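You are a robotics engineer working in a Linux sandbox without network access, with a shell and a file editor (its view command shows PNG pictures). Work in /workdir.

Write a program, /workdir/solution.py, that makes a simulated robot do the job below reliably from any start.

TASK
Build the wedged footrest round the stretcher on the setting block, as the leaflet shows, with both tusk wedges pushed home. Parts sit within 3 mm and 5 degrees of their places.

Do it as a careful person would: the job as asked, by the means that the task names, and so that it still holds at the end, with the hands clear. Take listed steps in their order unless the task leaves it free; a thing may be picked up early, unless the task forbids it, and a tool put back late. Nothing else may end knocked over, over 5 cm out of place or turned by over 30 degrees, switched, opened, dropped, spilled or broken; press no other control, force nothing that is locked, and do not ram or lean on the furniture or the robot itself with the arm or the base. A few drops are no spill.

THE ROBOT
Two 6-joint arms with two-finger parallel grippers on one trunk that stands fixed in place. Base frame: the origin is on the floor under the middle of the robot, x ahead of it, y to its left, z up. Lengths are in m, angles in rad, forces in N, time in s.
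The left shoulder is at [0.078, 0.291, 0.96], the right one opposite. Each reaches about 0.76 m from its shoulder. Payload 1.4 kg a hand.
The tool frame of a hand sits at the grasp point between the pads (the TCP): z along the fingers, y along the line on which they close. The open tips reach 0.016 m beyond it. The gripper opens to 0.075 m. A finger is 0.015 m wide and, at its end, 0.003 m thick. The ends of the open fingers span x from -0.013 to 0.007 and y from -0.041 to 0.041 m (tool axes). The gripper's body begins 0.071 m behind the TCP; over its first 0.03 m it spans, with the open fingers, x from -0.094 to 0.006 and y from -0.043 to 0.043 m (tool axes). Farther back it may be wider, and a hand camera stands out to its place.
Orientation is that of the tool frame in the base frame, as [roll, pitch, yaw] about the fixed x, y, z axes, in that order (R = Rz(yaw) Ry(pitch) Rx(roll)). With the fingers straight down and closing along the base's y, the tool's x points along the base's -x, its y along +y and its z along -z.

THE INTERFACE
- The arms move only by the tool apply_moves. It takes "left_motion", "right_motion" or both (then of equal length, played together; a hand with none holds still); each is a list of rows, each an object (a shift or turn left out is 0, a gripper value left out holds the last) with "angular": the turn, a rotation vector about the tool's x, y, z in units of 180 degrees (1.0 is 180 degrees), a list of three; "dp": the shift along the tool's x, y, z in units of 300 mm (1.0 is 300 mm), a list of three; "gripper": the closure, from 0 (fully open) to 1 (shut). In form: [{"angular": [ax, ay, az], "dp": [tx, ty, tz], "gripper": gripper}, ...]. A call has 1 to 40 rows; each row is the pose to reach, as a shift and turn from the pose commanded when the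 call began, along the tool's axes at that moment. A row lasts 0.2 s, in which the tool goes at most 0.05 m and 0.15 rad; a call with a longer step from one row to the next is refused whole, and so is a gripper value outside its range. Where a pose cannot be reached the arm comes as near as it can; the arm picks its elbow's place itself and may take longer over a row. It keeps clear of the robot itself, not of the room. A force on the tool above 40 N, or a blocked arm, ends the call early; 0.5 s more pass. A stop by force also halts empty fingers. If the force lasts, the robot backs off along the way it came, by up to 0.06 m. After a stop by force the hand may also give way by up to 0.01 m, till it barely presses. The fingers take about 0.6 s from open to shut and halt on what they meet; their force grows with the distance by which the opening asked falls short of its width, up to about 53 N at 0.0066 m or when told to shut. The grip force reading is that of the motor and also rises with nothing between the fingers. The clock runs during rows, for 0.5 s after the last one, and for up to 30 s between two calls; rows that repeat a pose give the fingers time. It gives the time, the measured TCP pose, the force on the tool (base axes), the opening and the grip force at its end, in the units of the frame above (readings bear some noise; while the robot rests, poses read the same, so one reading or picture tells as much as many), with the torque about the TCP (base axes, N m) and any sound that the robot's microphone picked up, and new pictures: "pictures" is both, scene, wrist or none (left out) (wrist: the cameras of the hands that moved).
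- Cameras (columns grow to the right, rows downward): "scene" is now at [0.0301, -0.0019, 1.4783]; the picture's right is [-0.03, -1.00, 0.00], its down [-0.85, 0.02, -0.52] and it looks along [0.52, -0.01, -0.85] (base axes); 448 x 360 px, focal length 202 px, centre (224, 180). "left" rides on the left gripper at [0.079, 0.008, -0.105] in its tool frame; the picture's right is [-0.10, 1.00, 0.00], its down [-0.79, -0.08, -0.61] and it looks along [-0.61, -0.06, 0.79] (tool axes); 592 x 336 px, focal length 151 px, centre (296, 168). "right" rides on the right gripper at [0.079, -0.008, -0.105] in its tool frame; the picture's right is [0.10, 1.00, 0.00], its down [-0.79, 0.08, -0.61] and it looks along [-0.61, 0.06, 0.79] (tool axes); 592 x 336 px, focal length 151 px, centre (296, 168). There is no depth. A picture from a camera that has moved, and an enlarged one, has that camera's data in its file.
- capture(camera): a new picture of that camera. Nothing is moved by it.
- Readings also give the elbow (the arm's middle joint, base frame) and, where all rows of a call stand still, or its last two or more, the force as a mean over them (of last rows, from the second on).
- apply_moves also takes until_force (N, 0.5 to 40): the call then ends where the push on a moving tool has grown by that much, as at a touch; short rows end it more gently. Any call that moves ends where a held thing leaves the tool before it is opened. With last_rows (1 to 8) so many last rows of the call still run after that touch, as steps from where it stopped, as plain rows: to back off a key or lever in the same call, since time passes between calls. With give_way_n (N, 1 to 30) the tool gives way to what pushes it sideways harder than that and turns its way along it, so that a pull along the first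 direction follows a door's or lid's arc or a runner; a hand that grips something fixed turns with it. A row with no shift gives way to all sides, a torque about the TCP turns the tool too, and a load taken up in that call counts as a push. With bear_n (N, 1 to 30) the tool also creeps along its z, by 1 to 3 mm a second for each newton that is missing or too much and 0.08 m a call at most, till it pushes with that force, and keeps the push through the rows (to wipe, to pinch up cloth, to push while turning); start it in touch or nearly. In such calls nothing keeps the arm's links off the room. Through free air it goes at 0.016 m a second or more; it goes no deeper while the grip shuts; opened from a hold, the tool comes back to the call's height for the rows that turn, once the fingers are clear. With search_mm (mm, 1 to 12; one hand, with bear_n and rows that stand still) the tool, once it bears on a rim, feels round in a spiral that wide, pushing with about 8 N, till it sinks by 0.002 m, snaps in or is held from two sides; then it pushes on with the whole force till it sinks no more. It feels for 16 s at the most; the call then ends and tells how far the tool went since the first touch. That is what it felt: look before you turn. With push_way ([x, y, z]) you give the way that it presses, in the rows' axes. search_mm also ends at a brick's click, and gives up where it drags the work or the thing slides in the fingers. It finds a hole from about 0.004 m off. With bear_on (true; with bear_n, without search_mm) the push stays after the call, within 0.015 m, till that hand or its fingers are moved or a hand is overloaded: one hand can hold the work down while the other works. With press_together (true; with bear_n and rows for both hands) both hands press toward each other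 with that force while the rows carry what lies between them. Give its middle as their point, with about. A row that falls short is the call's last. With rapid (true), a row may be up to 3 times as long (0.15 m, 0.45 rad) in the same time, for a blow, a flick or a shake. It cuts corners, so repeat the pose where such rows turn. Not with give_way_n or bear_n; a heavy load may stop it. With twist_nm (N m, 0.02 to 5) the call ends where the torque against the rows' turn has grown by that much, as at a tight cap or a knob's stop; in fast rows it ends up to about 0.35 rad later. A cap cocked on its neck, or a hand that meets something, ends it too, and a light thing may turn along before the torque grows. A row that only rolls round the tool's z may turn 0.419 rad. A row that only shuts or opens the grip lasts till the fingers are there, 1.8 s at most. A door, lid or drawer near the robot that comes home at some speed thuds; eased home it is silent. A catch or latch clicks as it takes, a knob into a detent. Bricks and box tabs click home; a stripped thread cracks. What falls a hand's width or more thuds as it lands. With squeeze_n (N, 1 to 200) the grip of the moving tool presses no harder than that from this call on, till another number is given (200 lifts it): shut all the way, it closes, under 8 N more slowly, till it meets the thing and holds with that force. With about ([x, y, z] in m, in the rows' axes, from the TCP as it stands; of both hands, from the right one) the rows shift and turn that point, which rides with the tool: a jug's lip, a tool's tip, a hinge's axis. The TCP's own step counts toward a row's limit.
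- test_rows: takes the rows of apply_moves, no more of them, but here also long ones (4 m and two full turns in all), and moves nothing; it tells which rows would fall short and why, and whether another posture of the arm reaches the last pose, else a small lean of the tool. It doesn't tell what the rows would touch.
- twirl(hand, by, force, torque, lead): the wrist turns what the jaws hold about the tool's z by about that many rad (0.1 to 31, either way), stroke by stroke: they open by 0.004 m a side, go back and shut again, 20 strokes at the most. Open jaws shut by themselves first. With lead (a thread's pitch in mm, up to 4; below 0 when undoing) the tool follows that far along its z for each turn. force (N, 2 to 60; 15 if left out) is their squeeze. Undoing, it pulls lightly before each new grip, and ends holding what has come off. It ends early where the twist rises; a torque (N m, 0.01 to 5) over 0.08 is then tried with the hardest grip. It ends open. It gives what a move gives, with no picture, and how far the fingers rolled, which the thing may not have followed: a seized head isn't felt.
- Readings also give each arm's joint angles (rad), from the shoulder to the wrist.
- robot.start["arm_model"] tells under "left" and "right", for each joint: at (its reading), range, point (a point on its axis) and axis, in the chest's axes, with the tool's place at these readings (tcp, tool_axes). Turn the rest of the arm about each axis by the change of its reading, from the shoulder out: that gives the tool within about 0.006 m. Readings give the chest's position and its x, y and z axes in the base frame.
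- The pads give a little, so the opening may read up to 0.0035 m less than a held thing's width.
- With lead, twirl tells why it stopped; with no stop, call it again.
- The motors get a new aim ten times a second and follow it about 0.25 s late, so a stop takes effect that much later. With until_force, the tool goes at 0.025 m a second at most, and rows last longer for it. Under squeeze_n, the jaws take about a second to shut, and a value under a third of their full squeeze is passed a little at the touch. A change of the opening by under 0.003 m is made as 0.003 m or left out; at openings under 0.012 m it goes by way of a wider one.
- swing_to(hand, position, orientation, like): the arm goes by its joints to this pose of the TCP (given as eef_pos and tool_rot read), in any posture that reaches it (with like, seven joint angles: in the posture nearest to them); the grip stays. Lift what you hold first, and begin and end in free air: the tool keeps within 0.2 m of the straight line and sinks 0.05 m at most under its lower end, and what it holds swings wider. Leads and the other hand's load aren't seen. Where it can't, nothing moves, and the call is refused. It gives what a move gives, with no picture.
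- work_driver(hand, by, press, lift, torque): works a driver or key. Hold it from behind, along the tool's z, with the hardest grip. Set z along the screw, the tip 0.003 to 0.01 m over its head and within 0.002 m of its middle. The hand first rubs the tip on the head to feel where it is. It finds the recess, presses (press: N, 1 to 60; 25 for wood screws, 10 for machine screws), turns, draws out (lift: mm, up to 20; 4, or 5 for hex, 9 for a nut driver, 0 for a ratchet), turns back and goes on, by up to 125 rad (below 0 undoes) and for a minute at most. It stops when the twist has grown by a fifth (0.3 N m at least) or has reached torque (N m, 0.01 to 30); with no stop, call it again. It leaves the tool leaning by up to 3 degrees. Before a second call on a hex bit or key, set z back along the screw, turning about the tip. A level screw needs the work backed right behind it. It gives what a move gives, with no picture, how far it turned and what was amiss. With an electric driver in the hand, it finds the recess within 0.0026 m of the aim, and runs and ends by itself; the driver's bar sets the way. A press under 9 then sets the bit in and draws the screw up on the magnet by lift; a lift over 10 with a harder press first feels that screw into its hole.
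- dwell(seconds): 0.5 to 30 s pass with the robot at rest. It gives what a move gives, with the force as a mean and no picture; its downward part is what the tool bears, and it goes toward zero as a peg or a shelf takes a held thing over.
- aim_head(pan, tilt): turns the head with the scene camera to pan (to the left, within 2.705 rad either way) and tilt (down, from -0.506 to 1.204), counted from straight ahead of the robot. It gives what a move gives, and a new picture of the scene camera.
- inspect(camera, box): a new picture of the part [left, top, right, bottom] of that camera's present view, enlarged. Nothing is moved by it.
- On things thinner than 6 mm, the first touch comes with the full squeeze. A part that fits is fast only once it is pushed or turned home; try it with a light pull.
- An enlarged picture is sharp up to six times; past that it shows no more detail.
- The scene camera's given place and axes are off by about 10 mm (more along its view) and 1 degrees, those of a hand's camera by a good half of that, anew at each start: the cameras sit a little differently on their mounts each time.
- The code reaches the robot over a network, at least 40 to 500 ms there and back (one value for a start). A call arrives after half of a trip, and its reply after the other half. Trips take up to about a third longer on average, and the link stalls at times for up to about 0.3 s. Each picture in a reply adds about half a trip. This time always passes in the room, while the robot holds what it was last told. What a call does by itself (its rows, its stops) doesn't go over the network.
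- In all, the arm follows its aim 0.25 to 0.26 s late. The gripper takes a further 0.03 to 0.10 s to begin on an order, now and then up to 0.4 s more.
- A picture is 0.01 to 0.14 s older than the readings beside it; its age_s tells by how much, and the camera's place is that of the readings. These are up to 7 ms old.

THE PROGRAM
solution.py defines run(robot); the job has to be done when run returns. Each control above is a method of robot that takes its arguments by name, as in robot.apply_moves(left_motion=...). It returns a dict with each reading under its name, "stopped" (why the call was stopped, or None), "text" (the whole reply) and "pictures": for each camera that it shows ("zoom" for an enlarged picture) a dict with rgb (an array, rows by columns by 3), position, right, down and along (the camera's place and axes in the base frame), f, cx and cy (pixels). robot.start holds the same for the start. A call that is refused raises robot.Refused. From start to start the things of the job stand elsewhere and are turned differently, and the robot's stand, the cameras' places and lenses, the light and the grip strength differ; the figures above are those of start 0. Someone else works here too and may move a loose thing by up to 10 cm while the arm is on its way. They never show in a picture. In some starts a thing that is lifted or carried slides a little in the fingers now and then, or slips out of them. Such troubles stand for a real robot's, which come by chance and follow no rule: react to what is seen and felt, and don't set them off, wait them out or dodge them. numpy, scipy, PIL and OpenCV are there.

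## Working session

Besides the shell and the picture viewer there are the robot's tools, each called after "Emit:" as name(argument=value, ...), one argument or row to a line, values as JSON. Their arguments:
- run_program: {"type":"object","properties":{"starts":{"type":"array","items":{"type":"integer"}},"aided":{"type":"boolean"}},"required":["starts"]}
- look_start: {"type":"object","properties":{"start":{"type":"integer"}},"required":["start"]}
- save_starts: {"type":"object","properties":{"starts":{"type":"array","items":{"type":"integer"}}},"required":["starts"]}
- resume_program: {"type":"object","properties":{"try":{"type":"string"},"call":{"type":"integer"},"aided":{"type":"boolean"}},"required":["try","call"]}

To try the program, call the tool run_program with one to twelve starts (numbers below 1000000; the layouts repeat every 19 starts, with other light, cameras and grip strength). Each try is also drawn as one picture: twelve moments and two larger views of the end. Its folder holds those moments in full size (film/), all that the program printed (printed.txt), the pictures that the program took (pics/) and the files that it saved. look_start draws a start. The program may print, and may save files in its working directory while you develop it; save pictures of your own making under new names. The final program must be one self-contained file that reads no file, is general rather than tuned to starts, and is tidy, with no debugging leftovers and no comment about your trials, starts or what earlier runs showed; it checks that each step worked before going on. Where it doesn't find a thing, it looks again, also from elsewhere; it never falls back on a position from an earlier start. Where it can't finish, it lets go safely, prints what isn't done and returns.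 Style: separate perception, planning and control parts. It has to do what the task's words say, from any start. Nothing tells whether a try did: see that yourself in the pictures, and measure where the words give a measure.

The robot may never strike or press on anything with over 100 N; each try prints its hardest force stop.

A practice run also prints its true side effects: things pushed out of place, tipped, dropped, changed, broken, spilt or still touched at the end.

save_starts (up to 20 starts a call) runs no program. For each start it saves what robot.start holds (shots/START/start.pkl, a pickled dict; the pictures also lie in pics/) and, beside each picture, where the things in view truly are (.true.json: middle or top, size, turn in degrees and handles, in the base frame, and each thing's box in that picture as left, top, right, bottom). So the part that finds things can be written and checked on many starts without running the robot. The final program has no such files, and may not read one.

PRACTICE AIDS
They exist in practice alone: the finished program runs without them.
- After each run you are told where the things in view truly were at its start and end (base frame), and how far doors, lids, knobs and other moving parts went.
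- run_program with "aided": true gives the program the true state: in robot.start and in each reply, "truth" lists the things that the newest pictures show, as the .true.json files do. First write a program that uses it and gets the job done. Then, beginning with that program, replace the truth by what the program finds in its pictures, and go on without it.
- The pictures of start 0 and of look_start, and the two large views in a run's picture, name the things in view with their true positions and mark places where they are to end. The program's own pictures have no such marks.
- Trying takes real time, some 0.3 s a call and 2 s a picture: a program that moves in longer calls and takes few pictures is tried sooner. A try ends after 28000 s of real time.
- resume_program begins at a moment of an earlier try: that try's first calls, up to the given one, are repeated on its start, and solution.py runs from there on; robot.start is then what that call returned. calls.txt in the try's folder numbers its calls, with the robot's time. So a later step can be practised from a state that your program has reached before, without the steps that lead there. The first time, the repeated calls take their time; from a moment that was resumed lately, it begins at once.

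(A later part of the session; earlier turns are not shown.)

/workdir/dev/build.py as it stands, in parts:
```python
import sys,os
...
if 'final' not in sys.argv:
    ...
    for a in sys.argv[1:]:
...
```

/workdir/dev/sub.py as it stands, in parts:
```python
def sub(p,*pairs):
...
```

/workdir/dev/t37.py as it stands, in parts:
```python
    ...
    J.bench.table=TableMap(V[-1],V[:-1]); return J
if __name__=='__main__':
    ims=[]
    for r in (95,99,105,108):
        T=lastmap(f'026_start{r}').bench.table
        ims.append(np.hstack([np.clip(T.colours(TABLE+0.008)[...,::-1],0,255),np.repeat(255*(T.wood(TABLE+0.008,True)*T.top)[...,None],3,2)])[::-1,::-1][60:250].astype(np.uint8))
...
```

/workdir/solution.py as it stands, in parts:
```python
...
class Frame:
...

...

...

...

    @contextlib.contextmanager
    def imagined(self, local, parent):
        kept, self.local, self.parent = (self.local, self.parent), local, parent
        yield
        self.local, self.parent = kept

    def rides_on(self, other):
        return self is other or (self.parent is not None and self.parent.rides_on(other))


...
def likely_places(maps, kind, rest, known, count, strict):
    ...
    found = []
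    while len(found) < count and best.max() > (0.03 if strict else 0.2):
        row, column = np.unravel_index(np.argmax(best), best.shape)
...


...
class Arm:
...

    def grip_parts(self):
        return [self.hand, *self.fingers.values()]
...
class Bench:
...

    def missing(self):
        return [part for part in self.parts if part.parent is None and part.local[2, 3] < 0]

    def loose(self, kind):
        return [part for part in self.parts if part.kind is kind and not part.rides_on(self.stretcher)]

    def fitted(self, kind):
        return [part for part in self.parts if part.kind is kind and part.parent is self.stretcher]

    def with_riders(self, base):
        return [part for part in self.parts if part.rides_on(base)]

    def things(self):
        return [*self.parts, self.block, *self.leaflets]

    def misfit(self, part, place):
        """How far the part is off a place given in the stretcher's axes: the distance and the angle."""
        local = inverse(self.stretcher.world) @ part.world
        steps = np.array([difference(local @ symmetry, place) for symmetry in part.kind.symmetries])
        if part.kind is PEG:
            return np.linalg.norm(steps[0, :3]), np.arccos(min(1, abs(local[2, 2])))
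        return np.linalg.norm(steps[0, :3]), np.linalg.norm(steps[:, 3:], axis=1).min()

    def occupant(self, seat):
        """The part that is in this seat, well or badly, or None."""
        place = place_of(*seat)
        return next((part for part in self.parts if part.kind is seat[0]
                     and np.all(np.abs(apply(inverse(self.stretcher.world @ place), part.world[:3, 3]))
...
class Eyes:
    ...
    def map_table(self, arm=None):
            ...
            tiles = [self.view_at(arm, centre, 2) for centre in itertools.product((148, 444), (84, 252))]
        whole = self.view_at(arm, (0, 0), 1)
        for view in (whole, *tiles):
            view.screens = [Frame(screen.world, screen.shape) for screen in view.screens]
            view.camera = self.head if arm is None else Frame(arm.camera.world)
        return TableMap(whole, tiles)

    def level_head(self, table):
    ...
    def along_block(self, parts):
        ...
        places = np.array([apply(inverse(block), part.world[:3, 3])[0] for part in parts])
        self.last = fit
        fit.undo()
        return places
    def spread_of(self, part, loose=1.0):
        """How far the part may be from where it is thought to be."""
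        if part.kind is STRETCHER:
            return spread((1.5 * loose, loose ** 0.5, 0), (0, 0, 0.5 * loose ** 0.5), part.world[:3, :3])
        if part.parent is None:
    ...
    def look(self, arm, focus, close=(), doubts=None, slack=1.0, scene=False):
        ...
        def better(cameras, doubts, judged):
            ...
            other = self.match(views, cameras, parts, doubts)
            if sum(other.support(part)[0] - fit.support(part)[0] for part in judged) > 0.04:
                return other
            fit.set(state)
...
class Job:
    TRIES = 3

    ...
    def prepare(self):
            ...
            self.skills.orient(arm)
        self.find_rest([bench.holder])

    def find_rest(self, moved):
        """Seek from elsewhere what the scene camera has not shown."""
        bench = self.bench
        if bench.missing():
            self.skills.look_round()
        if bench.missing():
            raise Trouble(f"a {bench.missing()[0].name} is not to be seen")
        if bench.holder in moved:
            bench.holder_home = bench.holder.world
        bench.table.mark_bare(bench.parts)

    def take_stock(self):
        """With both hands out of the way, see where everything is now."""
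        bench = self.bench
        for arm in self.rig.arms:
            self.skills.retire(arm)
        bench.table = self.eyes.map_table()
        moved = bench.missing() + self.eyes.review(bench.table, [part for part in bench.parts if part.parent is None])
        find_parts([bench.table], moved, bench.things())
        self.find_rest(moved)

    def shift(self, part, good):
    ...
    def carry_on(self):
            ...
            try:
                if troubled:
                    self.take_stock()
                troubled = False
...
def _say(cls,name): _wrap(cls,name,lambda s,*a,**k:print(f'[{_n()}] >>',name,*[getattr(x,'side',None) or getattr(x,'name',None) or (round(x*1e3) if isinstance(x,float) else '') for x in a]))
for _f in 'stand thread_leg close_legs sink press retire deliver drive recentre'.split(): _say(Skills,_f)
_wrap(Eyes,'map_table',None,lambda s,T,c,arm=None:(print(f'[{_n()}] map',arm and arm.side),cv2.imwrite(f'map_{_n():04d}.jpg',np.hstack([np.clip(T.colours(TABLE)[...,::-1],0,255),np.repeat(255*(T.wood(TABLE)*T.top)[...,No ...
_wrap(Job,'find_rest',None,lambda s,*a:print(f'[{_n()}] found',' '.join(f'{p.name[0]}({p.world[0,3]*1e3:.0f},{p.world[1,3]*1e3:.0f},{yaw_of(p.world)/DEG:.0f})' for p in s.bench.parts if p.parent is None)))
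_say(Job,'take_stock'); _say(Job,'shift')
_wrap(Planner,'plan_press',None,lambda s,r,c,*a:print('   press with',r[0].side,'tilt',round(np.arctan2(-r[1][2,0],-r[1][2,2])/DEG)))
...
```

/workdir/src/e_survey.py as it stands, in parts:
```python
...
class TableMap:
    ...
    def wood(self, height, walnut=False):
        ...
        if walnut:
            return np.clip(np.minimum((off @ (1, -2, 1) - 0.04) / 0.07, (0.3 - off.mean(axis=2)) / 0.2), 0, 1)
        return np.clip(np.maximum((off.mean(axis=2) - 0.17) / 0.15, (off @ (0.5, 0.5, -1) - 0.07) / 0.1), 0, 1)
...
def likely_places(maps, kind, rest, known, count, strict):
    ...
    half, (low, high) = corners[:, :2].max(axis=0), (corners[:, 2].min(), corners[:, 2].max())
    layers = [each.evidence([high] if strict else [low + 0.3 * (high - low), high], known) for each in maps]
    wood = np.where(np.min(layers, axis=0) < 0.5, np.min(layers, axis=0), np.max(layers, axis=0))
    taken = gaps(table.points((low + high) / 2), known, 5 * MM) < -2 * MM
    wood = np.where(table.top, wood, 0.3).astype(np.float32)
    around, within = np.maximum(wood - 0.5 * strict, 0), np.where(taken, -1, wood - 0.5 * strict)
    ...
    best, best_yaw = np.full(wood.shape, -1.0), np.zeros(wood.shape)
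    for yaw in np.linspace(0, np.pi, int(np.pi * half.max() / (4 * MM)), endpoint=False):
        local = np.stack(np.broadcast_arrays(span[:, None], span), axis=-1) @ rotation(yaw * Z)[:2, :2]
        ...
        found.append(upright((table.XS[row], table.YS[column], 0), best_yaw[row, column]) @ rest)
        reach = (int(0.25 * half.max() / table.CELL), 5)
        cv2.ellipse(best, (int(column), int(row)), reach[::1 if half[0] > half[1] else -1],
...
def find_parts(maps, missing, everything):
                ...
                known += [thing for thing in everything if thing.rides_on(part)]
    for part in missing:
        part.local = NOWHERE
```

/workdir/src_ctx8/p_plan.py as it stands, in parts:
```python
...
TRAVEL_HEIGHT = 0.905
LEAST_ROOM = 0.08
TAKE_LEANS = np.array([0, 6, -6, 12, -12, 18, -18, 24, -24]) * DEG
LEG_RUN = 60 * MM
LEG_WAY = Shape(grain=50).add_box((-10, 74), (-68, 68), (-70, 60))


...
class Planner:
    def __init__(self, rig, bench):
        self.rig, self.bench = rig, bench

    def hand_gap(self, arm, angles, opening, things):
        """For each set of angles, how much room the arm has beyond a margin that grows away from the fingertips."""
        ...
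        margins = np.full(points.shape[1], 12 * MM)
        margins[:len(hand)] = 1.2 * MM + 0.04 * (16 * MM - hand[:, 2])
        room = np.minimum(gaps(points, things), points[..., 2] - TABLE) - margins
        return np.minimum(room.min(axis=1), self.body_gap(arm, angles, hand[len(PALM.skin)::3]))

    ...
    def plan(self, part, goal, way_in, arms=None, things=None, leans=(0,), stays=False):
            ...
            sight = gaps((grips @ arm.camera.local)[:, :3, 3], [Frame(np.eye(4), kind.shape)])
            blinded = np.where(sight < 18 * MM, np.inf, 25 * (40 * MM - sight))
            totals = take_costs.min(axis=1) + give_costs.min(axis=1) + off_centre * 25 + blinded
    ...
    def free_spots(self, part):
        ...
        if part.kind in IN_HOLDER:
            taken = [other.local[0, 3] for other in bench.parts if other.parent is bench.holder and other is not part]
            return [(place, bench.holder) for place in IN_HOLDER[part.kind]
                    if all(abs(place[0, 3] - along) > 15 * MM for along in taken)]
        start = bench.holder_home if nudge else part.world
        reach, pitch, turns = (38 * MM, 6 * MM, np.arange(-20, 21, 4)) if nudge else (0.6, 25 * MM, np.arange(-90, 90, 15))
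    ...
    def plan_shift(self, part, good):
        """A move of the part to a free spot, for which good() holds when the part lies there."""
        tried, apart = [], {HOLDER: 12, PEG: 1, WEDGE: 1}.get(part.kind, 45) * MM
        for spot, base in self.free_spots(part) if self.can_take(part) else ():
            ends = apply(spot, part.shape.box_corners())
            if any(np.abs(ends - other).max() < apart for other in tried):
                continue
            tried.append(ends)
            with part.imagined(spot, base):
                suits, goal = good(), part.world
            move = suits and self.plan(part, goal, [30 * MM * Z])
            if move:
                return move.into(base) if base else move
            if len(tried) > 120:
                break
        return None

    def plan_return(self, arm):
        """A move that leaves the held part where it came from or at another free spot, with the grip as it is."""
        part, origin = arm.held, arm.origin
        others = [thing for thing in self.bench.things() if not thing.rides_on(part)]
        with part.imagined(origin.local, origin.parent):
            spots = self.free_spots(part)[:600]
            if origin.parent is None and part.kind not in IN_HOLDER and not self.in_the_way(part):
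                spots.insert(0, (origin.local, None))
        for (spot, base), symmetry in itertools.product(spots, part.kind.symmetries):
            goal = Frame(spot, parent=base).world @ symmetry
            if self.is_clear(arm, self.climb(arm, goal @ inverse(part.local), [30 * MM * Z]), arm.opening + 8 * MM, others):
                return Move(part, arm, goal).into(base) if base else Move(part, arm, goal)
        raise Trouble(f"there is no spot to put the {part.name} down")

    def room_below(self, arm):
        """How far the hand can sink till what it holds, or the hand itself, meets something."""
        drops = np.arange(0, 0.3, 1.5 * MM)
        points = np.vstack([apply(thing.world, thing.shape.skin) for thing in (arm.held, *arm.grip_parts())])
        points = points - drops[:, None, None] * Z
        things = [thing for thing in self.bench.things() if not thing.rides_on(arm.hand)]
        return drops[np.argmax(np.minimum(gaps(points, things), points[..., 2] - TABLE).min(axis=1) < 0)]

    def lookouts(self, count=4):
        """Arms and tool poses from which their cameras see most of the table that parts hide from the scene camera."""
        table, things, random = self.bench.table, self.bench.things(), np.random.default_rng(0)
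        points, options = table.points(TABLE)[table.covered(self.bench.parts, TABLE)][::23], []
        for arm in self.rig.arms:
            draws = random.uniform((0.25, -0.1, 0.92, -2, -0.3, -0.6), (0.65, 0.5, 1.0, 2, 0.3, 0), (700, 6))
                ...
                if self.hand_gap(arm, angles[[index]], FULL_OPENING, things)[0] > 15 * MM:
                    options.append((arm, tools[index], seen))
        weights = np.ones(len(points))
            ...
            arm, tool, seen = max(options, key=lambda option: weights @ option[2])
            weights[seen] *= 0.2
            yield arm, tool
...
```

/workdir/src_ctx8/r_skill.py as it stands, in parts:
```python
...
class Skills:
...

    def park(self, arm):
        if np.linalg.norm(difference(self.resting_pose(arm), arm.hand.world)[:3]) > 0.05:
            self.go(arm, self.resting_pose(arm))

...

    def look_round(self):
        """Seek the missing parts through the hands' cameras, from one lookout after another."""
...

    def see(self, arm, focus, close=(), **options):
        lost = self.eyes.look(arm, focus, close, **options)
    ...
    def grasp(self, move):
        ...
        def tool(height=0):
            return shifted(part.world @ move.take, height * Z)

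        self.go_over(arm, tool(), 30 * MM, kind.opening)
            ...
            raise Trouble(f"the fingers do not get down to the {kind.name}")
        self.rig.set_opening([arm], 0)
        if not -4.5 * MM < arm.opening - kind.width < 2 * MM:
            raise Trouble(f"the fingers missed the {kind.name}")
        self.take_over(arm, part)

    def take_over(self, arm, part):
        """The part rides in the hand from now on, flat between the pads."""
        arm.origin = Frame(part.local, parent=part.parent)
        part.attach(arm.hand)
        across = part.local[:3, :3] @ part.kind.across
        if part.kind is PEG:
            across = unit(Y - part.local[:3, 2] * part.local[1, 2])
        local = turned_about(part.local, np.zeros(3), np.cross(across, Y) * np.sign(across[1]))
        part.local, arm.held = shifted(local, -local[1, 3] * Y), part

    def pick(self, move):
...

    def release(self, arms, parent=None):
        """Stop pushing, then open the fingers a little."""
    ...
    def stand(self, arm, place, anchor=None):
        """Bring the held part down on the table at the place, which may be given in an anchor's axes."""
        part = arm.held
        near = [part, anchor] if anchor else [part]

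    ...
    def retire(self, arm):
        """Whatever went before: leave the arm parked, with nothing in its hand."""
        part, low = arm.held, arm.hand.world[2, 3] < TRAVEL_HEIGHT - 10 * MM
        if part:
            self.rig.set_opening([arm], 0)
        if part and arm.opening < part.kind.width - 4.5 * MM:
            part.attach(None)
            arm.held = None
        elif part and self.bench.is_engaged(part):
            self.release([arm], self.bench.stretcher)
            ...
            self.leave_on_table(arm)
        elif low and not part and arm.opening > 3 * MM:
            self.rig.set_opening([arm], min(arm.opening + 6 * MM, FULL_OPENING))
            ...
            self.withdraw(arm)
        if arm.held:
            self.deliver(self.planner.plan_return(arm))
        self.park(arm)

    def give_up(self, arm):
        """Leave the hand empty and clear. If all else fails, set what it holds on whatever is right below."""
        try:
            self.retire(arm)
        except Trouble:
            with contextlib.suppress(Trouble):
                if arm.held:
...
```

View /workdir/v/a.png

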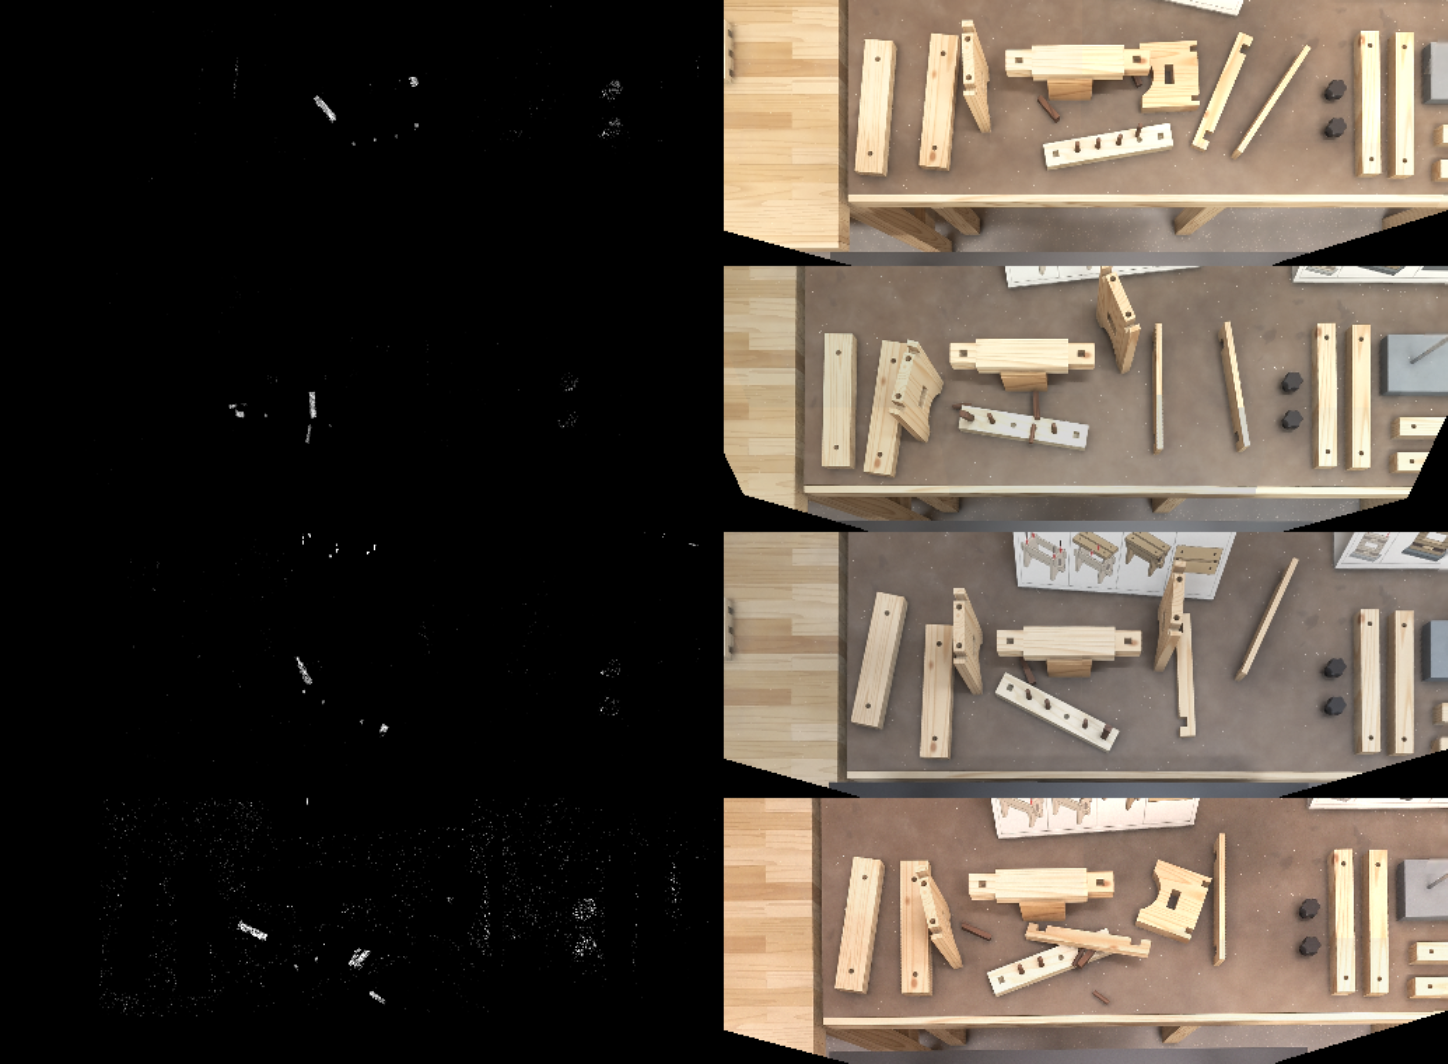

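```bash
cd /workdir; cat > /tmp/e2.py <<'E'
exec(open('dev/sub.py').read())
sub('e_survey','(off @ (1, -2, 1) - 0.04) / 0.07','(off @ (1, -1.5, 0.5) - 0.05) / 0.07',
'''    layers = [each.evidence([high] if strict else [low + 0.3 * (high - low), high], known) for each in maps]
    wood = np.where(np.min(layers, axis=0) < 0.5, np.min(layers, axis=0), np.max(layers, axis=0))
    taken = gaps(table.points((low + high) / 2), known, 5 * MM) < -2 * MM
''','''    walnut = kind.proper in IN_HOLDER
    masks = [thing for thing in known if not walnut or thing.name in (PEG.name, WEDGE.name)]
    layers = [each.evidence([high] if strict else [low + 0.3 * (high - low), high], masks, walnut) for each in maps]
    wood = np.where((np.min(layers, axis=0) < 0.5) & (not walnut), np.min(layers, axis=0), np.max(layers, axis=0))
    taken = gaps(table.points((low + high) / 2), masks, 5 * MM) < -2 * MM
''','''    for yaw in np.linspace(0, np.pi, int(np.pi * half.max() / (4 * MM)), endpoint=False):''',
'''    for yaw in np.linspace(0, np.pi, int(np.pi * half.max() / (4 * MM)) + 1, endpoint=False):''',
'''        reach = (int(0.25 * half.max() / table.CELL), 5)''','''        reach = (max(int(0.25 * half.max() / table.CELL), 5), 5)''',
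'''    for part in missing:
        part.local = NOWHERE
''','''    for part in missing:
        part.local = NOWHERE


def guesses_for(maps, proper, known):
    """Kinds and poses in which a part may have come to rest any way up, on the table or on other things."""
    eye, guesses = maps[-1].whole.camera.world[:3, 3], []
    for kind, lift in itertools.product([proper, *proper.fallen], (0, 18 * MM)):
        for place in likely_places(maps, kind, pose((kind.lies_at + lift) * Z), known, 2, False):
            sight = unit(place[:3, 3] - eye)
            before = shifted(place, -0.17 * sight)
            landed = shifted(before, free_fall(apply(before, kind.shape.skin[::3]), known, sight))
            for spot, half_turns in itertools.product((place, landed), (0, 1)):
                guess = Part(kind, turned_about(spot, spot[:3, 3], half_turns * np.pi * Z))
                if not any(other is kind and guess.is_near(earlier, 7 * MM) for other, earlier in guesses):
                    guesses.append((kind, guess.local))
    return guesses


def contest(views, part, guesses, things):
    """Fit the part to the views from each guess and leave it at the best. Returns that fit's merit and share."""
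    group, trials = [thing for thing in things if thing.rides_on(part)], [(0, 0, part.kind, NOWHERE)]
    for kind, place in guesses:
        part.become(kind)
        part.local = place
        fit = Fit(views, group, {part: any_way(part, 6)}, things, 3).explore([part], 800).refine((6, 4, 3))
        trials.append((fit.merit(), fit.support()[0], kind, part.local))
    merit, share, kind, place = max(trials, key=lambda trial: trial[0])
    part.become(kind)
    part.local = place
    return merit, share
''')
E
python3 /tmp/e2.py; python3 dev/build.py moves
cat > dev/t38.py <<'E'
exec(open('/workdir/dev/t37.py').read().split("if __name__")[0])
def truth_of(J):
    return [t for t in J.L[-1]['r']['truth'] if t['name'] in KINDS] if 'truth' in J.L[-1]['r'] else [t for l in J.L[::-1] if l['name']=='capture' for t in l['r']['truth'] if t['name'] in KINDS]
for r in map(int,sys.argv[1:]):
    J=lastmap(f'026_start{r}'); b=J.bench; T=truth_of(J)
    lost=[p for p in b.parts if p.world[2,3]<0]
    for p in lost:
        t0=time.time(); known=[t for t in b.things() if t.world[2,3]>0 and t is not p]
        G=guesses_for([b.table],p.kind.proper,known); t1=time.time()
        m=contest(b.table.tiles,p,G,known+[p])
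        t=min((t for t in T if KINDS[t['name']] is p.kind.proper),key=lambda t:np.linalg.norm(t['centre']-p.world[:3,3]))
        w=p.world@inverse(p.kind.axes)
        print(r,p.name,len(G),np.round(m,2),([p.kind.proper]+p.kind.proper.fallen).index(p.kind),'err',np.round((p.world[:3,3]-t['centre'])*1e3),'tilt',round(np.arccos(w[2,2])/DEG),t['tilt'],t['centre'],f'{t1-t0:.0f}s {time.time()-t1:.0f}s')
E
(python3 dev/t38.py 95 99 & python3 dev/t38.py 105 108; wait)
```

```text
2453 lines
105 leg 13 [579.81   0.96] 0 err [-3. 10. -0.] tilt 0 0 [0.444, 0.198, 0.8] 20s 3s
105 rail 25 [404.85   0.94] 0 err [-16.  17.  16.] tilt 2 0 [0.527, -0.415, 0.756] 24s 2s
105 leg 13 [502.81   0.96] 0 err [-6.  9.  3.] tilt 1 0 [0.495, -0.197, 0.8] 3s 2s
105 rail 30 [270.56   0.93] 1 err [-8. 11.  7.] tilt 89 90 [0.415, -0.247, 0.746] 9s 3s
105 peg 17 [29.52  0.9 ] 1 err [43. 13. 26.] tilt 91 0 [0.364, 0.084, 0.766] 6s 1s
105 peg 17 [22.26  0.88] 1 err [18.  2. 34.] tilt 98 0 [0.364, 0.084, 0.766] 1s 0s
105 wedge 6 [1.81 0.53] 0 err [486. 425.  16.] tilt 7 90 [0.427, 0.089, 0.746] 20s 0s
105 wedge 0 [0 0] 0 err [   -427.     -89. -100746.] tilt 0 90 [0.427, 0.089, 0.746] 5s 0s
108 leg 13 [524.21   0.99] 1 err [-4. 13. -0.] tilt 90 90 [0.497, -0.225, 0.75] 14s 3s
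108 rail 22 [622.   1.] 0 err [-8. 16.  9.] tilt 2 0 [0.494, -0.321, 0.756] 20s 3s
108 leg 10 [803.28   0.95] 0 err [-9. 14.  1.] tilt 0 0 [0.432, 0.251, 0.8] 4s 2s
108 rail 32 [364.29   0.79] 1 err [-28.  25.  30.] tilt 43 0 [0.494, -0.321, 0.756] 9s 3s
108 peg 13 [45.6   0.99] 0 err [-17.  14.  19.] tilt 22 90 [0.375, -0.022, 0.763] 5s 1s
108 peg 14 [37.  1.] 1 err [-6. -3.  1.] tilt 91 90 [0.375, -0.022, 0.763] 1s 1s
108 wedge 34 [87.63  0.99] 4 err [-20.   6.  26.] tilt 91 84 [0.44, 0.194, 0.744] 27s 2s
108 wedge 0 [0 0] 0 err [   -440.    -194. -100744.] tilt 0 84 [0.44, 0.194, 0.744] 6s 0s
95 leg 14 [481.42   0.96] 1 err [-7.  6.  0.] tilt 90 90 [0.558, -0.209, 0.75] 18s 3s
95 rail 22 [459.2   1. ] 1 err [-15.  11.  12.] tilt 89 90 [0.528, -0.324, 0.746] 27s 3s
95 leg 18 [478.26   0.96] 1 err [-8.  7.  1.] tilt 90 90 [0.558, -0.209, 0.75] 3s 3s
95 rail 20 [447.03   0.96] 0 err [-18.  16.  18.] tilt 2 0 [0.498, -0.422, 0.756] 9s 3s
95 peg 13 [54.35  0.96] 1 err [84. 74. -2.] tilt 90 0 [0.399, -0.015, 0.766] 14s 1s
95 peg 12 [51.13  0.91] 1 err [66. 62.  9.] tilt 84 0 [0.399, -0.015, 0.766] 1s 1s
95 wedge 0 [0 0] 0 err [   -493.     -47. -100748.] tilt 0 90 [0.493, 0.047, 0.748] 22s 0s
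95 wedge 0 [0 0] 0 err [   -493.     -47. -100748.] tilt 0 90 [0.493, 0.047, 0.748] 4s 0s
99 leg 15 [456.42   0.99] 0 err [-10.  -0.  -1.] tilt 0 0 [0.568, -0.085, 0.8] 16s 3s
99 rail 20 [691.67   0.97] 0 err [-17.   3.  10.] tilt 3 0 [0.464, -0.338, 0.756] 18s 3s
99 leg 18 [0 0] 0 err [   -421.    -307. -100800.] tilt 0 0 [0.421, 0.307, 0.8] 3s 2s
99 rail 24 [333.41   0.99] 0 err [-12.   1.   1.] tilt 1 0 [0.459, -0.178, 0.756] 11s 2s
99 peg 12 [25.02  0.92] 1 err [38. -8.  5.] tilt 83 90 [0.363, 0.085, 0.763] 13s 0s
99 peg 14 [31.  1.] 1 err [-11.   1.  -1.] tilt 90 90 [0.363, 0.085, 0.763] 1s 0s
99 wedge 0 [0 0] 0 err [   -424.     -77. -100755.] tilt 0 102 [0.424, 0.077, 0.755] 17s 0s
99 wedge 0 [0 0] 0 err [   -424.     -77. -100755.] tilt 0 102 [0.424, 0.077, 0.755] 3s 0s
```

```bash
cd /workdir; sed -i 's/    lost=\[p for p in b.parts if p.world\[2,3\]<0\]/    lost=sorted([p for p in b.parts if p.world[2,3]<0],key=lambda p:-p.kind.weight)/' dev/t38.py; (python3 dev/t38.py 95 99 & python3 dev/t38.py 105 108; wait) | grep -E 'peg|wedge'
```

```text
95 wedge 34 [148.   1.] 1 err [-19.   5.  21.] tilt 87 90 [0.493, 0.047, 0.748] 20s 2s
95 wedge 0 [0 0] 0 err [   -493.     -47. -100748.] tilt 0 90 [0.493, 0.047, 0.748] 4s 0s
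95 peg 10 [25.  1.] 1 err [75. 18. 31.] tilt 118 0 [0.429, -0.14, 0.778] 9s 0s
95 peg 0 [0 0] 0 err [   -399.      15. -100766.] tilt 0 0 [0.399, -0.015, 0.766] 1s 0s
99 wedge 44 [64.95  0.9 ] 3 err [-10.   3.   9.] tilt 98 102 [0.424, 0.077, 0.755] 21s 1s
99 wedge 0 [0 0] 0 err [   -424.     -77. -100755.] tilt 0 102 [0.424, 0.077, 0.755] 4s 0s
99 peg 14 [31.  1.] 1 err [-11.   1.  -1.] tilt 90 90 [0.363, 0.085, 0.763] 10s 1s
99 peg 10 [22.59  0.92] 1 err [-33.  -7.  14.] tilt 80 90 [0.43, 0.237, 0.745] 1s 1s
105 wedge 56 [72.64  0.99] 4 err [-9. 11.  6.] tilt 88 90 [0.427, 0.089, 0.746] 22s 2s
105 wedge 6 [1.81 0.53] 0 err [486. 425.  16.] tilt 7 90 [0.427, 0.089, 0.746] 4s 0s
105 peg 13 [21.28  0.94] 0 err [515. 416. -18.] tilt 5 0 [0.364, 0.084, 0.766] 8s 0s
105 peg 13 [9.35 0.66] 1 err [-16. -34.  -2.] tilt 107 0 [0.303, -0.033, 0.766] 2s 0s
108 wedge 36 [86.63  0.99] 3 err [-18.  10.  17.] tilt 89 84 [0.44, 0.194, 0.744] 25s 1s
108 wedge 44 [82.69  0.92] 1 err [-16.  15.   1.] tilt 71 90 [0.379, -0.043, 0.766] 5s 2s
108 peg 10 [33.  1.] 1 err [-11.  13.  18.] tilt 87 90 [0.297, -0.071, 0.745] 7s 0s
108 peg 0 [0 0] 0 err [   -297.      71. -100745.] tilt 0 90 [0.297, -0.071, 0.745] 1s 0s
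```

```bash
cd /workdir; cat > /tmp/e3.py <<'E'
exec(open('dev/sub.py').read())
sub('e_survey','''    masks = [thing for thing in known if not walnut or thing.name in (PEG.name, WEDGE.name)]''',
'''    masks = [thing for thing in known if not walnut or thing.name in (PEG.name, WEDGE.name, "leaflet")]''',
'''best.max() > (0.03 if strict else 0.2):''','''best.max() > (0.03 if strict else 0.08 if walnut else 0.2):''')
sub('m_eyes','''    def missing(self):
        return [part for part in self.parts if part.parent is None and part.local[2, 3] < 0]
''','''    def missing(self):
        return [part for part in self.parts if part.parent is None and part.local[2, 3] < 0]

    def free_sockets(self, part):
        """The places in the peg holder in which this peg or wedge can stand."""
        taken = [other.local[0, 3] for other in self.parts if other.parent is self.holder and other is not part]
        return [place for place in IN_HOLDER.get(part.kind.proper, ())
                if all(abs(place[0, 3] - along) > 15 * MM for along in taken)]

    def homes(self, part):
        """The frames of the sockets and seats in which the part might stand."""
        seats = [seat for seat in SEATS if seat[0] is part.kind.proper and self.occupant(seat) in (None, part)]
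        return [*(Frame(place, parent=self.holder) for place in self.free_sockets(part)),
                *(Frame(place_of(*seat), parent=self.stretcher) for seat in seats)]

    def enter(self, part):
        """Note how a part rests that has just been found: in a socket or a seat, on the table, or tumbled."""
        flat = upright((*part.world[:2, 3], part.kind.lies_at), yaw_of(part.world))
        home = next((home for home in self.homes(part) if part.is_near(home.world, 4 * MM)), None)
        part.doubted, part.tumbled = False, False
        if home and part.kind is part.kind.proper:
            part.attach(home.parent)
        elif part.kind in (STRETCHER, HOLDER) or (part.kind in (LEG, RAIL, TREAD) and part.is_near(flat, 4 * MM)):
            part.local = flat
        else:
            part.tumbled = True
''','''        whole = self.view_at(arm, (0, 0), 1)
        for view in (whole, *tiles):
            view.screens = [Frame(screen.world, screen.shape) for screen in view.screens]
            view.camera = self.head if arm is None else Frame(arm.camera.world)
        return TableMap(whole, tiles)
''','''        return TableMap(self.kept(self.view_at(arm, (0, 0), 1)), [self.kept(tile) for tile in tiles])

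    def kept(self, view):
        """The view, made fit for use after the arms have moved on."""
        view.screens = [Frame(screen.world, screen.shape) for screen in view.screens]
        view.camera = self.head if view.camera is self.head else Frame(view.camera.world)
        return view
''','''        if part.kind is STRETCHER:
            return spread((1.5''','''        if part.tumbled:
            return any_way(part, 1.5 * loose)
        if part.kind is STRETCHER:
            return spread((1.5''','''            if sum(other.support(part)[0] - fit.support(part)[0] for part in judged) > 0.04:
''','''            if sum(other.merit(part) - fit.merit(part) - 0.08 * fit.support(part)[1] / len(judged) for part in judged) > 3:
''','''        self.last = fit
        if fit.support()[0] < 0.6:''','''        for part in {*doubts, *lost}:
            part.doubted = part in lost
        self.last = fit
        if fit.support()[0] < 0.6:''')
sub('l_arm','''    def grip_parts(self):''','''    @contextlib.contextmanager
    def imagined(self, angles):
        kept = self.reading, self.rest
        self.sense(self.chain.tool(angles))
        yield
        self.rest = kept[1]
        self.sense(kept[0])

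    def grip_parts(self):''')
s=open('src/p_plan.py').read()
s=s.replace("LEAST_ROOM = 0.08\n","").replace("LEAST_ROOM","self.least_room")
open('src/p_plan.py','w').write(s)
sub('p_plan','''        self.rig, self.bench = rig, bench

''','''        self.rig, self.bench, self.caution = rig, bench, 1.0

    @property
    def least_room(self):
        return 0.08 * self.caution

    @contextlib.contextmanager
    def cautious(self, factor):
        """Plan with all margins so many times as wide."""
        self.caution *= factor
        yield
        self.caution /= factor

''','''        margins[:len(hand)] = 1.2 * MM + 0.04 * (16 * MM - hand[:, 2])
        room = np.minimum(gaps(points, things), points[..., 2] - TABLE) - margins
''','''        margins[:len(hand)] = 1.2 * MM + 0.04 * (16 * MM - hand[:, 2])
        room = np.minimum(gaps(points, things), points[..., 2] - TABLE) - margins * self.caution
''','''25 * (40 * MM - sight))''','''50 * (40 * MM - sight))''',
'''            taken = [other.local[0, 3] for other in bench.parts if other.parent is bench.holder and other is not part]
            return [(place, bench.holder) for place in IN_HOLDER[part.kind]
                    if all(abs(place[0, 3] - along) > 15 * MM for along in taken)]
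''','''            return [(place, bench.holder) for place in bench.free_sockets(part)]
''','''        """A move of the part to a free spot, for which good() holds when the part lies there."""
        tried, apart = [], {HOLDER: 12, PEG: 1, WEDGE: 1}.get(part.kind, 45) * MM
        for spot, base in self.free_spots(part) if self.can_take(part) else ():
            ends = apply(spot, part.shape.box_corners())
            if any(np.abs(ends - other).max() < apart for other in tried):
                continue
            tried.append(ends)
            with part.imagined(spot, base):
                suits, goal = good(), part.world
            move = suits and self.plan(part, goal, [30 * MM * Z])
            if move:
                return move.into(base) if base else move
            if len(tried) > 120:
                break
        return None
''','''        """A move of the part to a free spot, for which good() holds when the part lies there, best with room to spare."""
        tried, moves, apart = [], [], {HOLDER: 12, PEG: 1, WEDGE: 1}.get(part.kind, 45) * MM
        for spot, base in self.free_spots(part) if self.can_take(part) else ():
            ends = apply(spot, part.shape.box_corners())
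            if any(np.abs(ends - other).max() < apart for other in tried):
                continue
            tried.append(ends)
            with part.imagined(spot, base):
                suits, goal = good(), part.world
            move = suits and self.plan(part, goal, [30 * MM * Z])
            if move:
                with part.imagined(spot, base), self.cautious(1.5):
                    move.cost += 0.1 * len(moves) + (0 if good() else 1.5)
                moves.append(move.into(base) if base else move)
            if len(tried) > 120 or any(move.cost < 1.2 + 0.4 * len(moves) for move in moves):
                break
        return min(moves, key=lambda move: move.cost, default=None)
''','''    def plan_return(self, arm):
        """A move that leaves the held part where it came from or at another free spot, with the grip as it is."""
        part, origin = arm.held, arm.origin
        others = [thing for thing in self.bench.things() if not thing.rides_on(part)]
        with part.imagined(origin.local, origin.parent):
            spots = self.free_spots(part)[:600]
            if origin.parent is None and part.kind not in IN_HOLDER and not self.in_the_way(part):
                spots.insert(0, (origin.local, None))
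        for (spot, base), symmetry in itertools.product(spots, part.kind.symmetries):
            goal = Frame(spot, parent=base).world @ symmetry
            if self.is_clear(arm, self.climb(arm, goal @ inverse(part.local), [30 * MM * Z]), arm.opening + 8 * MM, others):
                return Move(part, arm, goal).into(base) if base else Move(part, arm, goal)
        raise Trouble(f"there is no spot to put the {part.name} down")

    def room_below(self, arm):
        """How far the hand can sink till what it holds, or the hand itself, meets something."""
        drops = np.arange(0, 0.3, 1.5 * MM)
        points = np.vstack([apply(thing.world, thing.shape.skin) for thing in (arm.held, *arm.grip_parts())])
        points = points - drops[:, None, None] * Z
        things = [thing for thing in self.bench.things() if not thing.rides_on(arm.hand)]
        return drops[np.argmax(np.minimum(gaps(points, things), points[..., 2] - TABLE).min(axis=1) < 0)]

    def lookouts(self, count=4):
        """Arms and tool poses from which their cameras see most of the table that parts hide from the scene camera."""
        table, things, random = self.bench.table, self.bench.things(), np.random.default_rng(0)
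        points, options = table.points(TABLE)[table.covered(self.bench.parts, TABLE)][::23], []
''','''    def plan_deposit(self, arm, part, grip, spots):
        """A move that leaves the part at the first of the spots that the arm gets to with this grip, or None."""
        others = [thing for thing in self.bench.things() if not thing.rides_on(part)]
        goals = np.array([Frame(spot, parent=base).world for spot, base in spots]).reshape(-1, 1, 4, 4) @ part.kind.symmetries
        tools = pose(2 * MM * Z * part.tumbled) @ goals @ grip
        for spot, turn in np.argwhere(arm.angles_for(tools)[1] > 1.5 * self.least_room)[:300]:
            if self.is_clear(arm, self.climb(arm, tools[spot, turn], [30 * MM * Z]), part.kind.width + 8 * MM, others):
                move, base = Move(part, arm, goals[spot, turn]), spots[spot][1]
                return move.into(base) if base else move
        return None

    def plan_return(self, arm):
        """A move that leaves the held part where it came from or at another free spot, with the grip as it is."""
        part, origin = arm.held, arm.origin
        with part.imagined(origin.local, origin.parent):
            spots = self.free_spots(part)
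            if abs(part.world[2, 3] - part.kind.lies_at) < 0.1 * MM and not self.in_the_way(part):
                spots.insert(0, (part.world, None))
        move = self.plan_deposit(arm, part, inverse(part.local), spots)
        if move is None:
            raise Trouble(f"there is no spot to put the {part.name} down")
        return move

    def plan_meeting(self, giver, part, take):
        """Where the giver best holds out a fallen part, and a grip by which the other hand can then stand it up."""
        taker, proper, random = self.rig.other(giver), part.kind.proper, np.random.default_rng(0)
        others = [thing for thing in self.bench.things() if thing is not part]
        tools = np.array([pose(point, turn) for point, turn in zip(
            random.uniform((0.33, -0.08, 0.98), (0.5, 0.08, 1.08), (3000, 3)), Rotation.random(3000, random).as_matrix())])
        angles, room = giver.angles_for(tools)
        room = np.minimum(room, giver.angles_for(tools @ pose(-BACK_OFF * Z))[1])
        chosen = np.flatnonzero(room > 3 * self.least_room)
        chosen = chosen[self.hand_gap(giver, angles[chosen], part.kind.width, others) > 20 * MM]
        grips, off_centre = grips_of(proper)
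        costs = np.repeat(25 * off_centre + np.abs(np.arctan2(-grips[:, 2, 0], -grips[:, 2, 2]) - 10 * DEG), len(proper.symmetries))
        grips = (proper.symmetries @ grips[:, None]).reshape(-1, 4, 4)
        stand_in = Part(proper, part.world @ inverse(part.kind.axes))
        spots = self.free_spots(stand_in)
        stand_in.local, stand_in.parent = inverse(take) @ inverse(part.kind.axes), giver.hand
        for grip in grips[np.argsort(costs)[:150]]:
            ways = (tools[chosen] @ stand_in.local @ grip)[:, None] @ np.array([pose(-back * Z) for back in (0, 0.03, BACK_OFF)])
            reaches, spare = taker.angles_for(ways)
            spare = np.minimum(spare.min(axis=1), room[chosen])
            for index in np.argsort(-spare)[:min(3, (spare > 3 * self.least_room).sum())]:
                with giver.imagined(angles[chosen[index]]), part.imagined(NOWHERE, None), self.cautious(2):
                    gap = self.hand_gap(taker, reaches[index], proper.opening, [*others, *giver.all_parts(), stand_in]).min()
                    move = gap > 0 and self.plan_deposit(taker, stand_in, grip, spots)
                if move:
                    return tools[chosen[index]], grip
        return None

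    def plan_righting(self, part):
        """The move that lifts a fallen part, the tool's pose in which it is held out, and the other hand's grip."""
        moves = filter(None, (self.plan(part, part.world, [30 * MM * Z], [arm]) for arm in self.rig.arms))
        for move in sorted(moves, key=lambda move: move.cost):
            meeting = self.plan_meeting(move.arm, part, move.take)
            if meeting:
                return move, *meeting
        return None

    def lookouts(self, points, count):
        """Arms and tool poses from which their cameras see the points best, each adding to those before it."""
        things, random, options = self.bench.things(), np.random.default_rng(0), []
''','''                    options.append((arm, tools[index], seen))''','''                    options.append((arm, tools[index], seen / np.hypot(np.hypot(right, down), depth)))''',
'''            weights[seen] *= 0.2''','''            weights[seen > 0] *= 0.2''',
'''LEG_RUN = 60 * MM
''','''LEG_RUN = 60 * MM
BACK_OFF = 70 * MM
''')
s=open('src/r_skill.py').read()
a=s.index('    def look_round(self):'); b=s.index('    def see(self')
s=s[:a]+'''    def visit(self, arm, tool, task):
        """Do a task with the arm's camera at this lookout."""
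        self.go(arm, tool, FULL_OPENING)
        self.eyes.look(arm, corners_of(*(part for part in self.bench.parts if part.world[2, 3] > 0)))
        result = task(arm)
        self.park(arm)
        return result

    def seek(self, part):
        """Find a part that may have been moved or may have fallen.

        The likeliest spot on the maps is looked at closely from two sides. If the part isn't there, a hand's camera
        adds a map of what the scene camera doesn't see.
        """
        bench, eyes, table = self.bench, self.eyes, self.bench.table
        known = [thing for thing in bench.things() if not any(thing.rides_on(other) for other in bench.parts if other.doubted)]
        things, maps = known + bench.with_riders(part), [table]
        part.attach(None)
        hints = [(part.kind.proper, home.world) for home in bench.homes(part)]
        if part not in bench.missing():
            hints += [(part.kind, shifted(part.local, free_fall(apply(part.local, part.shape.skin), known)))]
        part.become(part.kind.proper)
        part.local = NOWHERE
        hidden = self.planner.lookouts(table.points(TABLE)[table.covered(bench.parts, TABLE)][::23], 4)
        for lookout in itertools.chain([None], hidden):
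            if lookout:
                maps.append(self.visit(*lookout, eyes.map_table))
            if part.kind not in IN_HOLDER:
                find_parts(maps, [part], things)
            guesses = [(part.kind, part.local), *hints, *guesses_for(maps, part.kind, known)]
            if contest(maps[-1].tiles, part, guesses, things)[0] > 0:
                spot, middle, part.local = corners_of(part), part.local[:3, 3], NOWHERE
                near = [guess for guess in guesses if np.linalg.norm(guess[1][:3, 3] - middle) < 50 * MM]

                def close_view(arm):
                    return eyes.kept(eyes.view_of(arm, spot, 15))

                views = [close_view(None), self.visit(*next(self.planner.lookouts(spot, 1)), close_view)]
                merit, share = contest(views, part, near, things)
                if merit > 40 and share > Eyes.SURE:
                    bench.enter(part)
                    return
            part.become(part.kind.proper)
            part.local = NOWHERE
        raise Trouble(f"a {part.name} is not to be seen")

'''+s[b:]
open('src/r_skill.py','w').write(s)
sub('r_skill','''            return shifted(part.world @ move.take, height * Z)
''','''            return shifted(part.world @ move.take, (height - 1.5 * MM * (kind is not kind.proper)) * Z)
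''','''        self.rig.set_opening([arm], 0)
        if not -4.5 * MM < arm.opening - kind.width < 2 * MM:
            raise Trouble(f"the fingers missed the {kind.name}")
        self.take_over(arm, part)

    def take_over(self, arm, part):
        """The part rides in the hand from now on, flat between the pads."""
        arm.origin = Frame(part.local, parent=part.parent)
        part.attach(arm.hand)
        across = part.local[:3, :3] @ part.kind.across
        if part.kind is PEG:
            across = unit(Y - part.local[:3, 2] * part.local[1, 2])
        local = turned_about(part.local, np.zeros(3), np.cross(across, Y) * np.sign(across[1]))
        part.local, arm.held = shifted(local, -local[1, 3] * Y), part
''','''        self.shut(arm, part, part.kind)

    def shut(self, arm, part, kind):
        """Shut the fingers on the part, which rides in the hand from then on, flat between the pads."""
        self.rig.set_opening([arm], 0)
        if not -4.5 * MM < arm.opening - kind.width < 2 * MM:
            raise Trouble(f"the fingers missed the {kind.name}")
        part.become(kind)
        arm.origin = Frame(part.local, parent=part.parent) if isinstance(part.parent, Part) else Frame(part.world)
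        part.attach(arm.hand)
        across = part.local[:3, :3] @ kind.across
        if kind is PEG:
            across = unit(Y - part.local[:3, 2] * part.local[1, 2])
        local = turned_about(part.local, np.zeros(3), np.cross(across, Y) * np.sign(across[1]))
        part.local, part.tumbled = shifted(local, -apply(local, kind.holds[0])[1] * Y), kind is not kind.proper
        arm.held = part
''','''    def release(self, arms, parent=None):''','''    def stand_up(self, move, meeting, grip):
        """Lift a fallen part and pass it to the other hand, which takes it the usual way and puts it down upright."""
        giver, taker, part = move.arm, self.rig.other(move.arm), move.part

        def tool(back):
            return part.world @ inverse(part.kind.axes) @ grip @ pose(-back * Z)

        self.pick(move)
        self.go(giver, meeting @ inverse(move.take) @ inverse(part.local))
        self.see(giver, corners_of(part))
        self.go(taker, tool(BACK_OFF), part.kind.proper.opening)
        for back in (BACK_OFF, 35 * MM):
            self.settle(taker, tool(back), 2 * MM, shake=0)
            self.see(taker, corners_of(part), doubts={part: 2}, slack=2, scene=True)
        self.settle(taker, tool(25 * MM), 1.5 * MM)
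        self.settle(taker, tool(0), 1.5 * MM)
        self.shut(taker, part, part.kind.proper)
        giver.held = None
        self.rig.set_opening([giver], giver.opening + 10 * MM)
        self.rig.move({giver: giver.hand.world @ pose(-BACK_OFF * Z)}, 8 * MM)
        self.park(giver)
        self.see(taker, corners_of(part), doubts={part: 2})
        self.deliver(self.planner.plan_return(taker))

    def release(self, arms, parent=None):''','''        part, low = arm.held, arm.hand.world[2, 3] < TRAVEL_HEIGHT - 10 * MM
''','''        part = arm.held
''','''            part.attach(None)
            arm.held = None
''','''            part.attach(None)
            arm.held, part.doubted = None, True
''','''        elif low and not part and arm.opening > 3 * MM:''','''        elif not part and arm.opening > 3 * MM and not self.is_parked(arm):''',
'''    def park(self, arm):
        if np.linalg.norm(difference(self.resting_pose(arm), arm.hand.world)[:3]) > 0.05:
''','''    def is_parked(self, arm):
        return np.linalg.norm(difference(self.resting_pose(arm), arm.hand.world)[:3]) < 0.05

    def park(self, arm):
        if not self.is_parked(arm):
''','''                if arm.held:
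                    self.rig.move({arm: shifted(arm.hand.world, -self.planner.room_below(arm) * Z)}, 4 * MM)
            with contextlib.suppress(Trouble):
                if arm.held:
                    self.release([arm])
                self.withdraw(arm)
''','''                if arm.held:
                    points = np.vstack([apply(thing.world, thing.shape.skin) for thing in (arm.held, *arm.grip_parts())])
                    below = [thing for thing in self.bench.things() if not thing.rides_on(arm.hand)]
                    self.rig.move({arm: shifted(arm.hand.world, free_fall(points, below))}, 4 * MM)
            with contextlib.suppress(Trouble):
                if arm.held:
                    arm.held.doubted = True
                    self.release([arm])
                self.withdraw(arm)
                self.park(arm)
''')
sub('s_job','''        self.find_rest([bench.holder])

    def find_rest(self, moved):
        """Seek from elsewhere what the scene camera has not shown."""
        bench = self.bench
        if bench.missing():
            self.skills.look_round()
        if bench.missing():
            raise Trouble(f"a {bench.missing()[0].name} is not to be seen")
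        if bench.holder in moved:
            bench.holder_home = bench.holder.world
        bench.table.mark_bare(bench.parts)

    def take_stock(self):
        """With both hands out of the way, see where everything is now."""
        bench = self.bench
        for arm in self.rig.arms:
            self.skills.retire(arm)
        bench.table = self.eyes.map_table()
        moved = bench.missing() + self.eyes.review(bench.table, [part for part in bench.parts if part.parent is None])
        find_parts([bench.table], moved, bench.things())
        self.find_rest(moved)
''','''        self.put_in_order(bench.missing())

    def put_in_order(self, lost):
        """Seek the parts that are not where they were thought to be, and put right those that have tumbled."""
        bench = self.bench
        for part in lost:
            part.doubted = True
        for part in bench.parts:
            if part.doubted:
                self.skills.seek(part)
        if bench.holder_home is None or not bench.holder.is_near(bench.holder_home, 0.07):
            bench.holder_home = bench.holder.world
        bench.table.mark_bare(bench.parts)
        for part in sorted((part for part in bench.parts if part.tumbled), key=lambda part: -part.world[2, 3]):
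            self.tidy(part)

    def take_stock(self):
        """With both hands out of the way, see where everything is now."""
        bench = self.bench
        for arm in self.rig.arms:
            self.skills.give_up(arm)
        bench.table = self.eyes.map_table()
        loose = [part for part in bench.parts if part.parent is None and not part.doubted]
        self.put_in_order(self.eyes.review(bench.table, loose))

    def tidy(self, part):
        """Bring a tumbled part back into the holder or on the table, the right way up."""
        self.uncover(part)
        if part.kind is part.kind.proper:
            if self.shift(part, lambda: True):
                return
        else:
            plan = self.planner.plan_righting(part)
            if plan:
                self.skills.stand_up(*plan)
                return
        raise Trouble(f"the fallen {part.name} can't be picked up")
''','''            try:
                if troubled:''','''            self.planner.caution = 1.0 if failures[seat] < 2 else 0.6
            try:
                if troubled:''','TRIES = 3','TRIES = 4')
sub('dev/dbg','''_wrap(Job,'find_rest',None,''','''_wrap(Job,'put_in_order',None,''',
"for _f in 'stand thread_leg","for _f in 'seek stand_up stand thread_leg",
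'''_say(Job,'take_stock')''','''_contest=contest
def contest(views,part,guesses,things):
    t0=_time.time(); r=_contest(views,part,guesses,things); w=part.world@inverse(part.kind.axes)
    print(f'[{_n()}] contest',part.name,len(guesses),np.round(r,2),'kind',([part.kind.proper]+part.kind.proper.fallen).index(part.kind),np.round(w[:3,3]*1e3),'tilt',round(np.arccos(np.clip(w[2,2],-1,1))/DEG),f'({_time.time()-t0:.0f}s)')
    if len(views)==2 and r[0]>0: _save(Fit(views,[part],{part:any_way(part,0.1)},things,3).refine((3,)),'c')
    return r
_wrap(Skills,'seek',None,lambda s,r,c,p:print('   sought',p.name,'tumbled',p.tumbled,p.parent and p.parent.name,_truth([n for n,k in KINDS.items() if k is p.kind.proper][0])))
_say(Job,'take_stock')''')
E
python3 /tmp/e3.py; python3 dev/build.py moves; python3 -m pyflakes solution.py 2>/dev/null | head
```

```text
2629 lines
```

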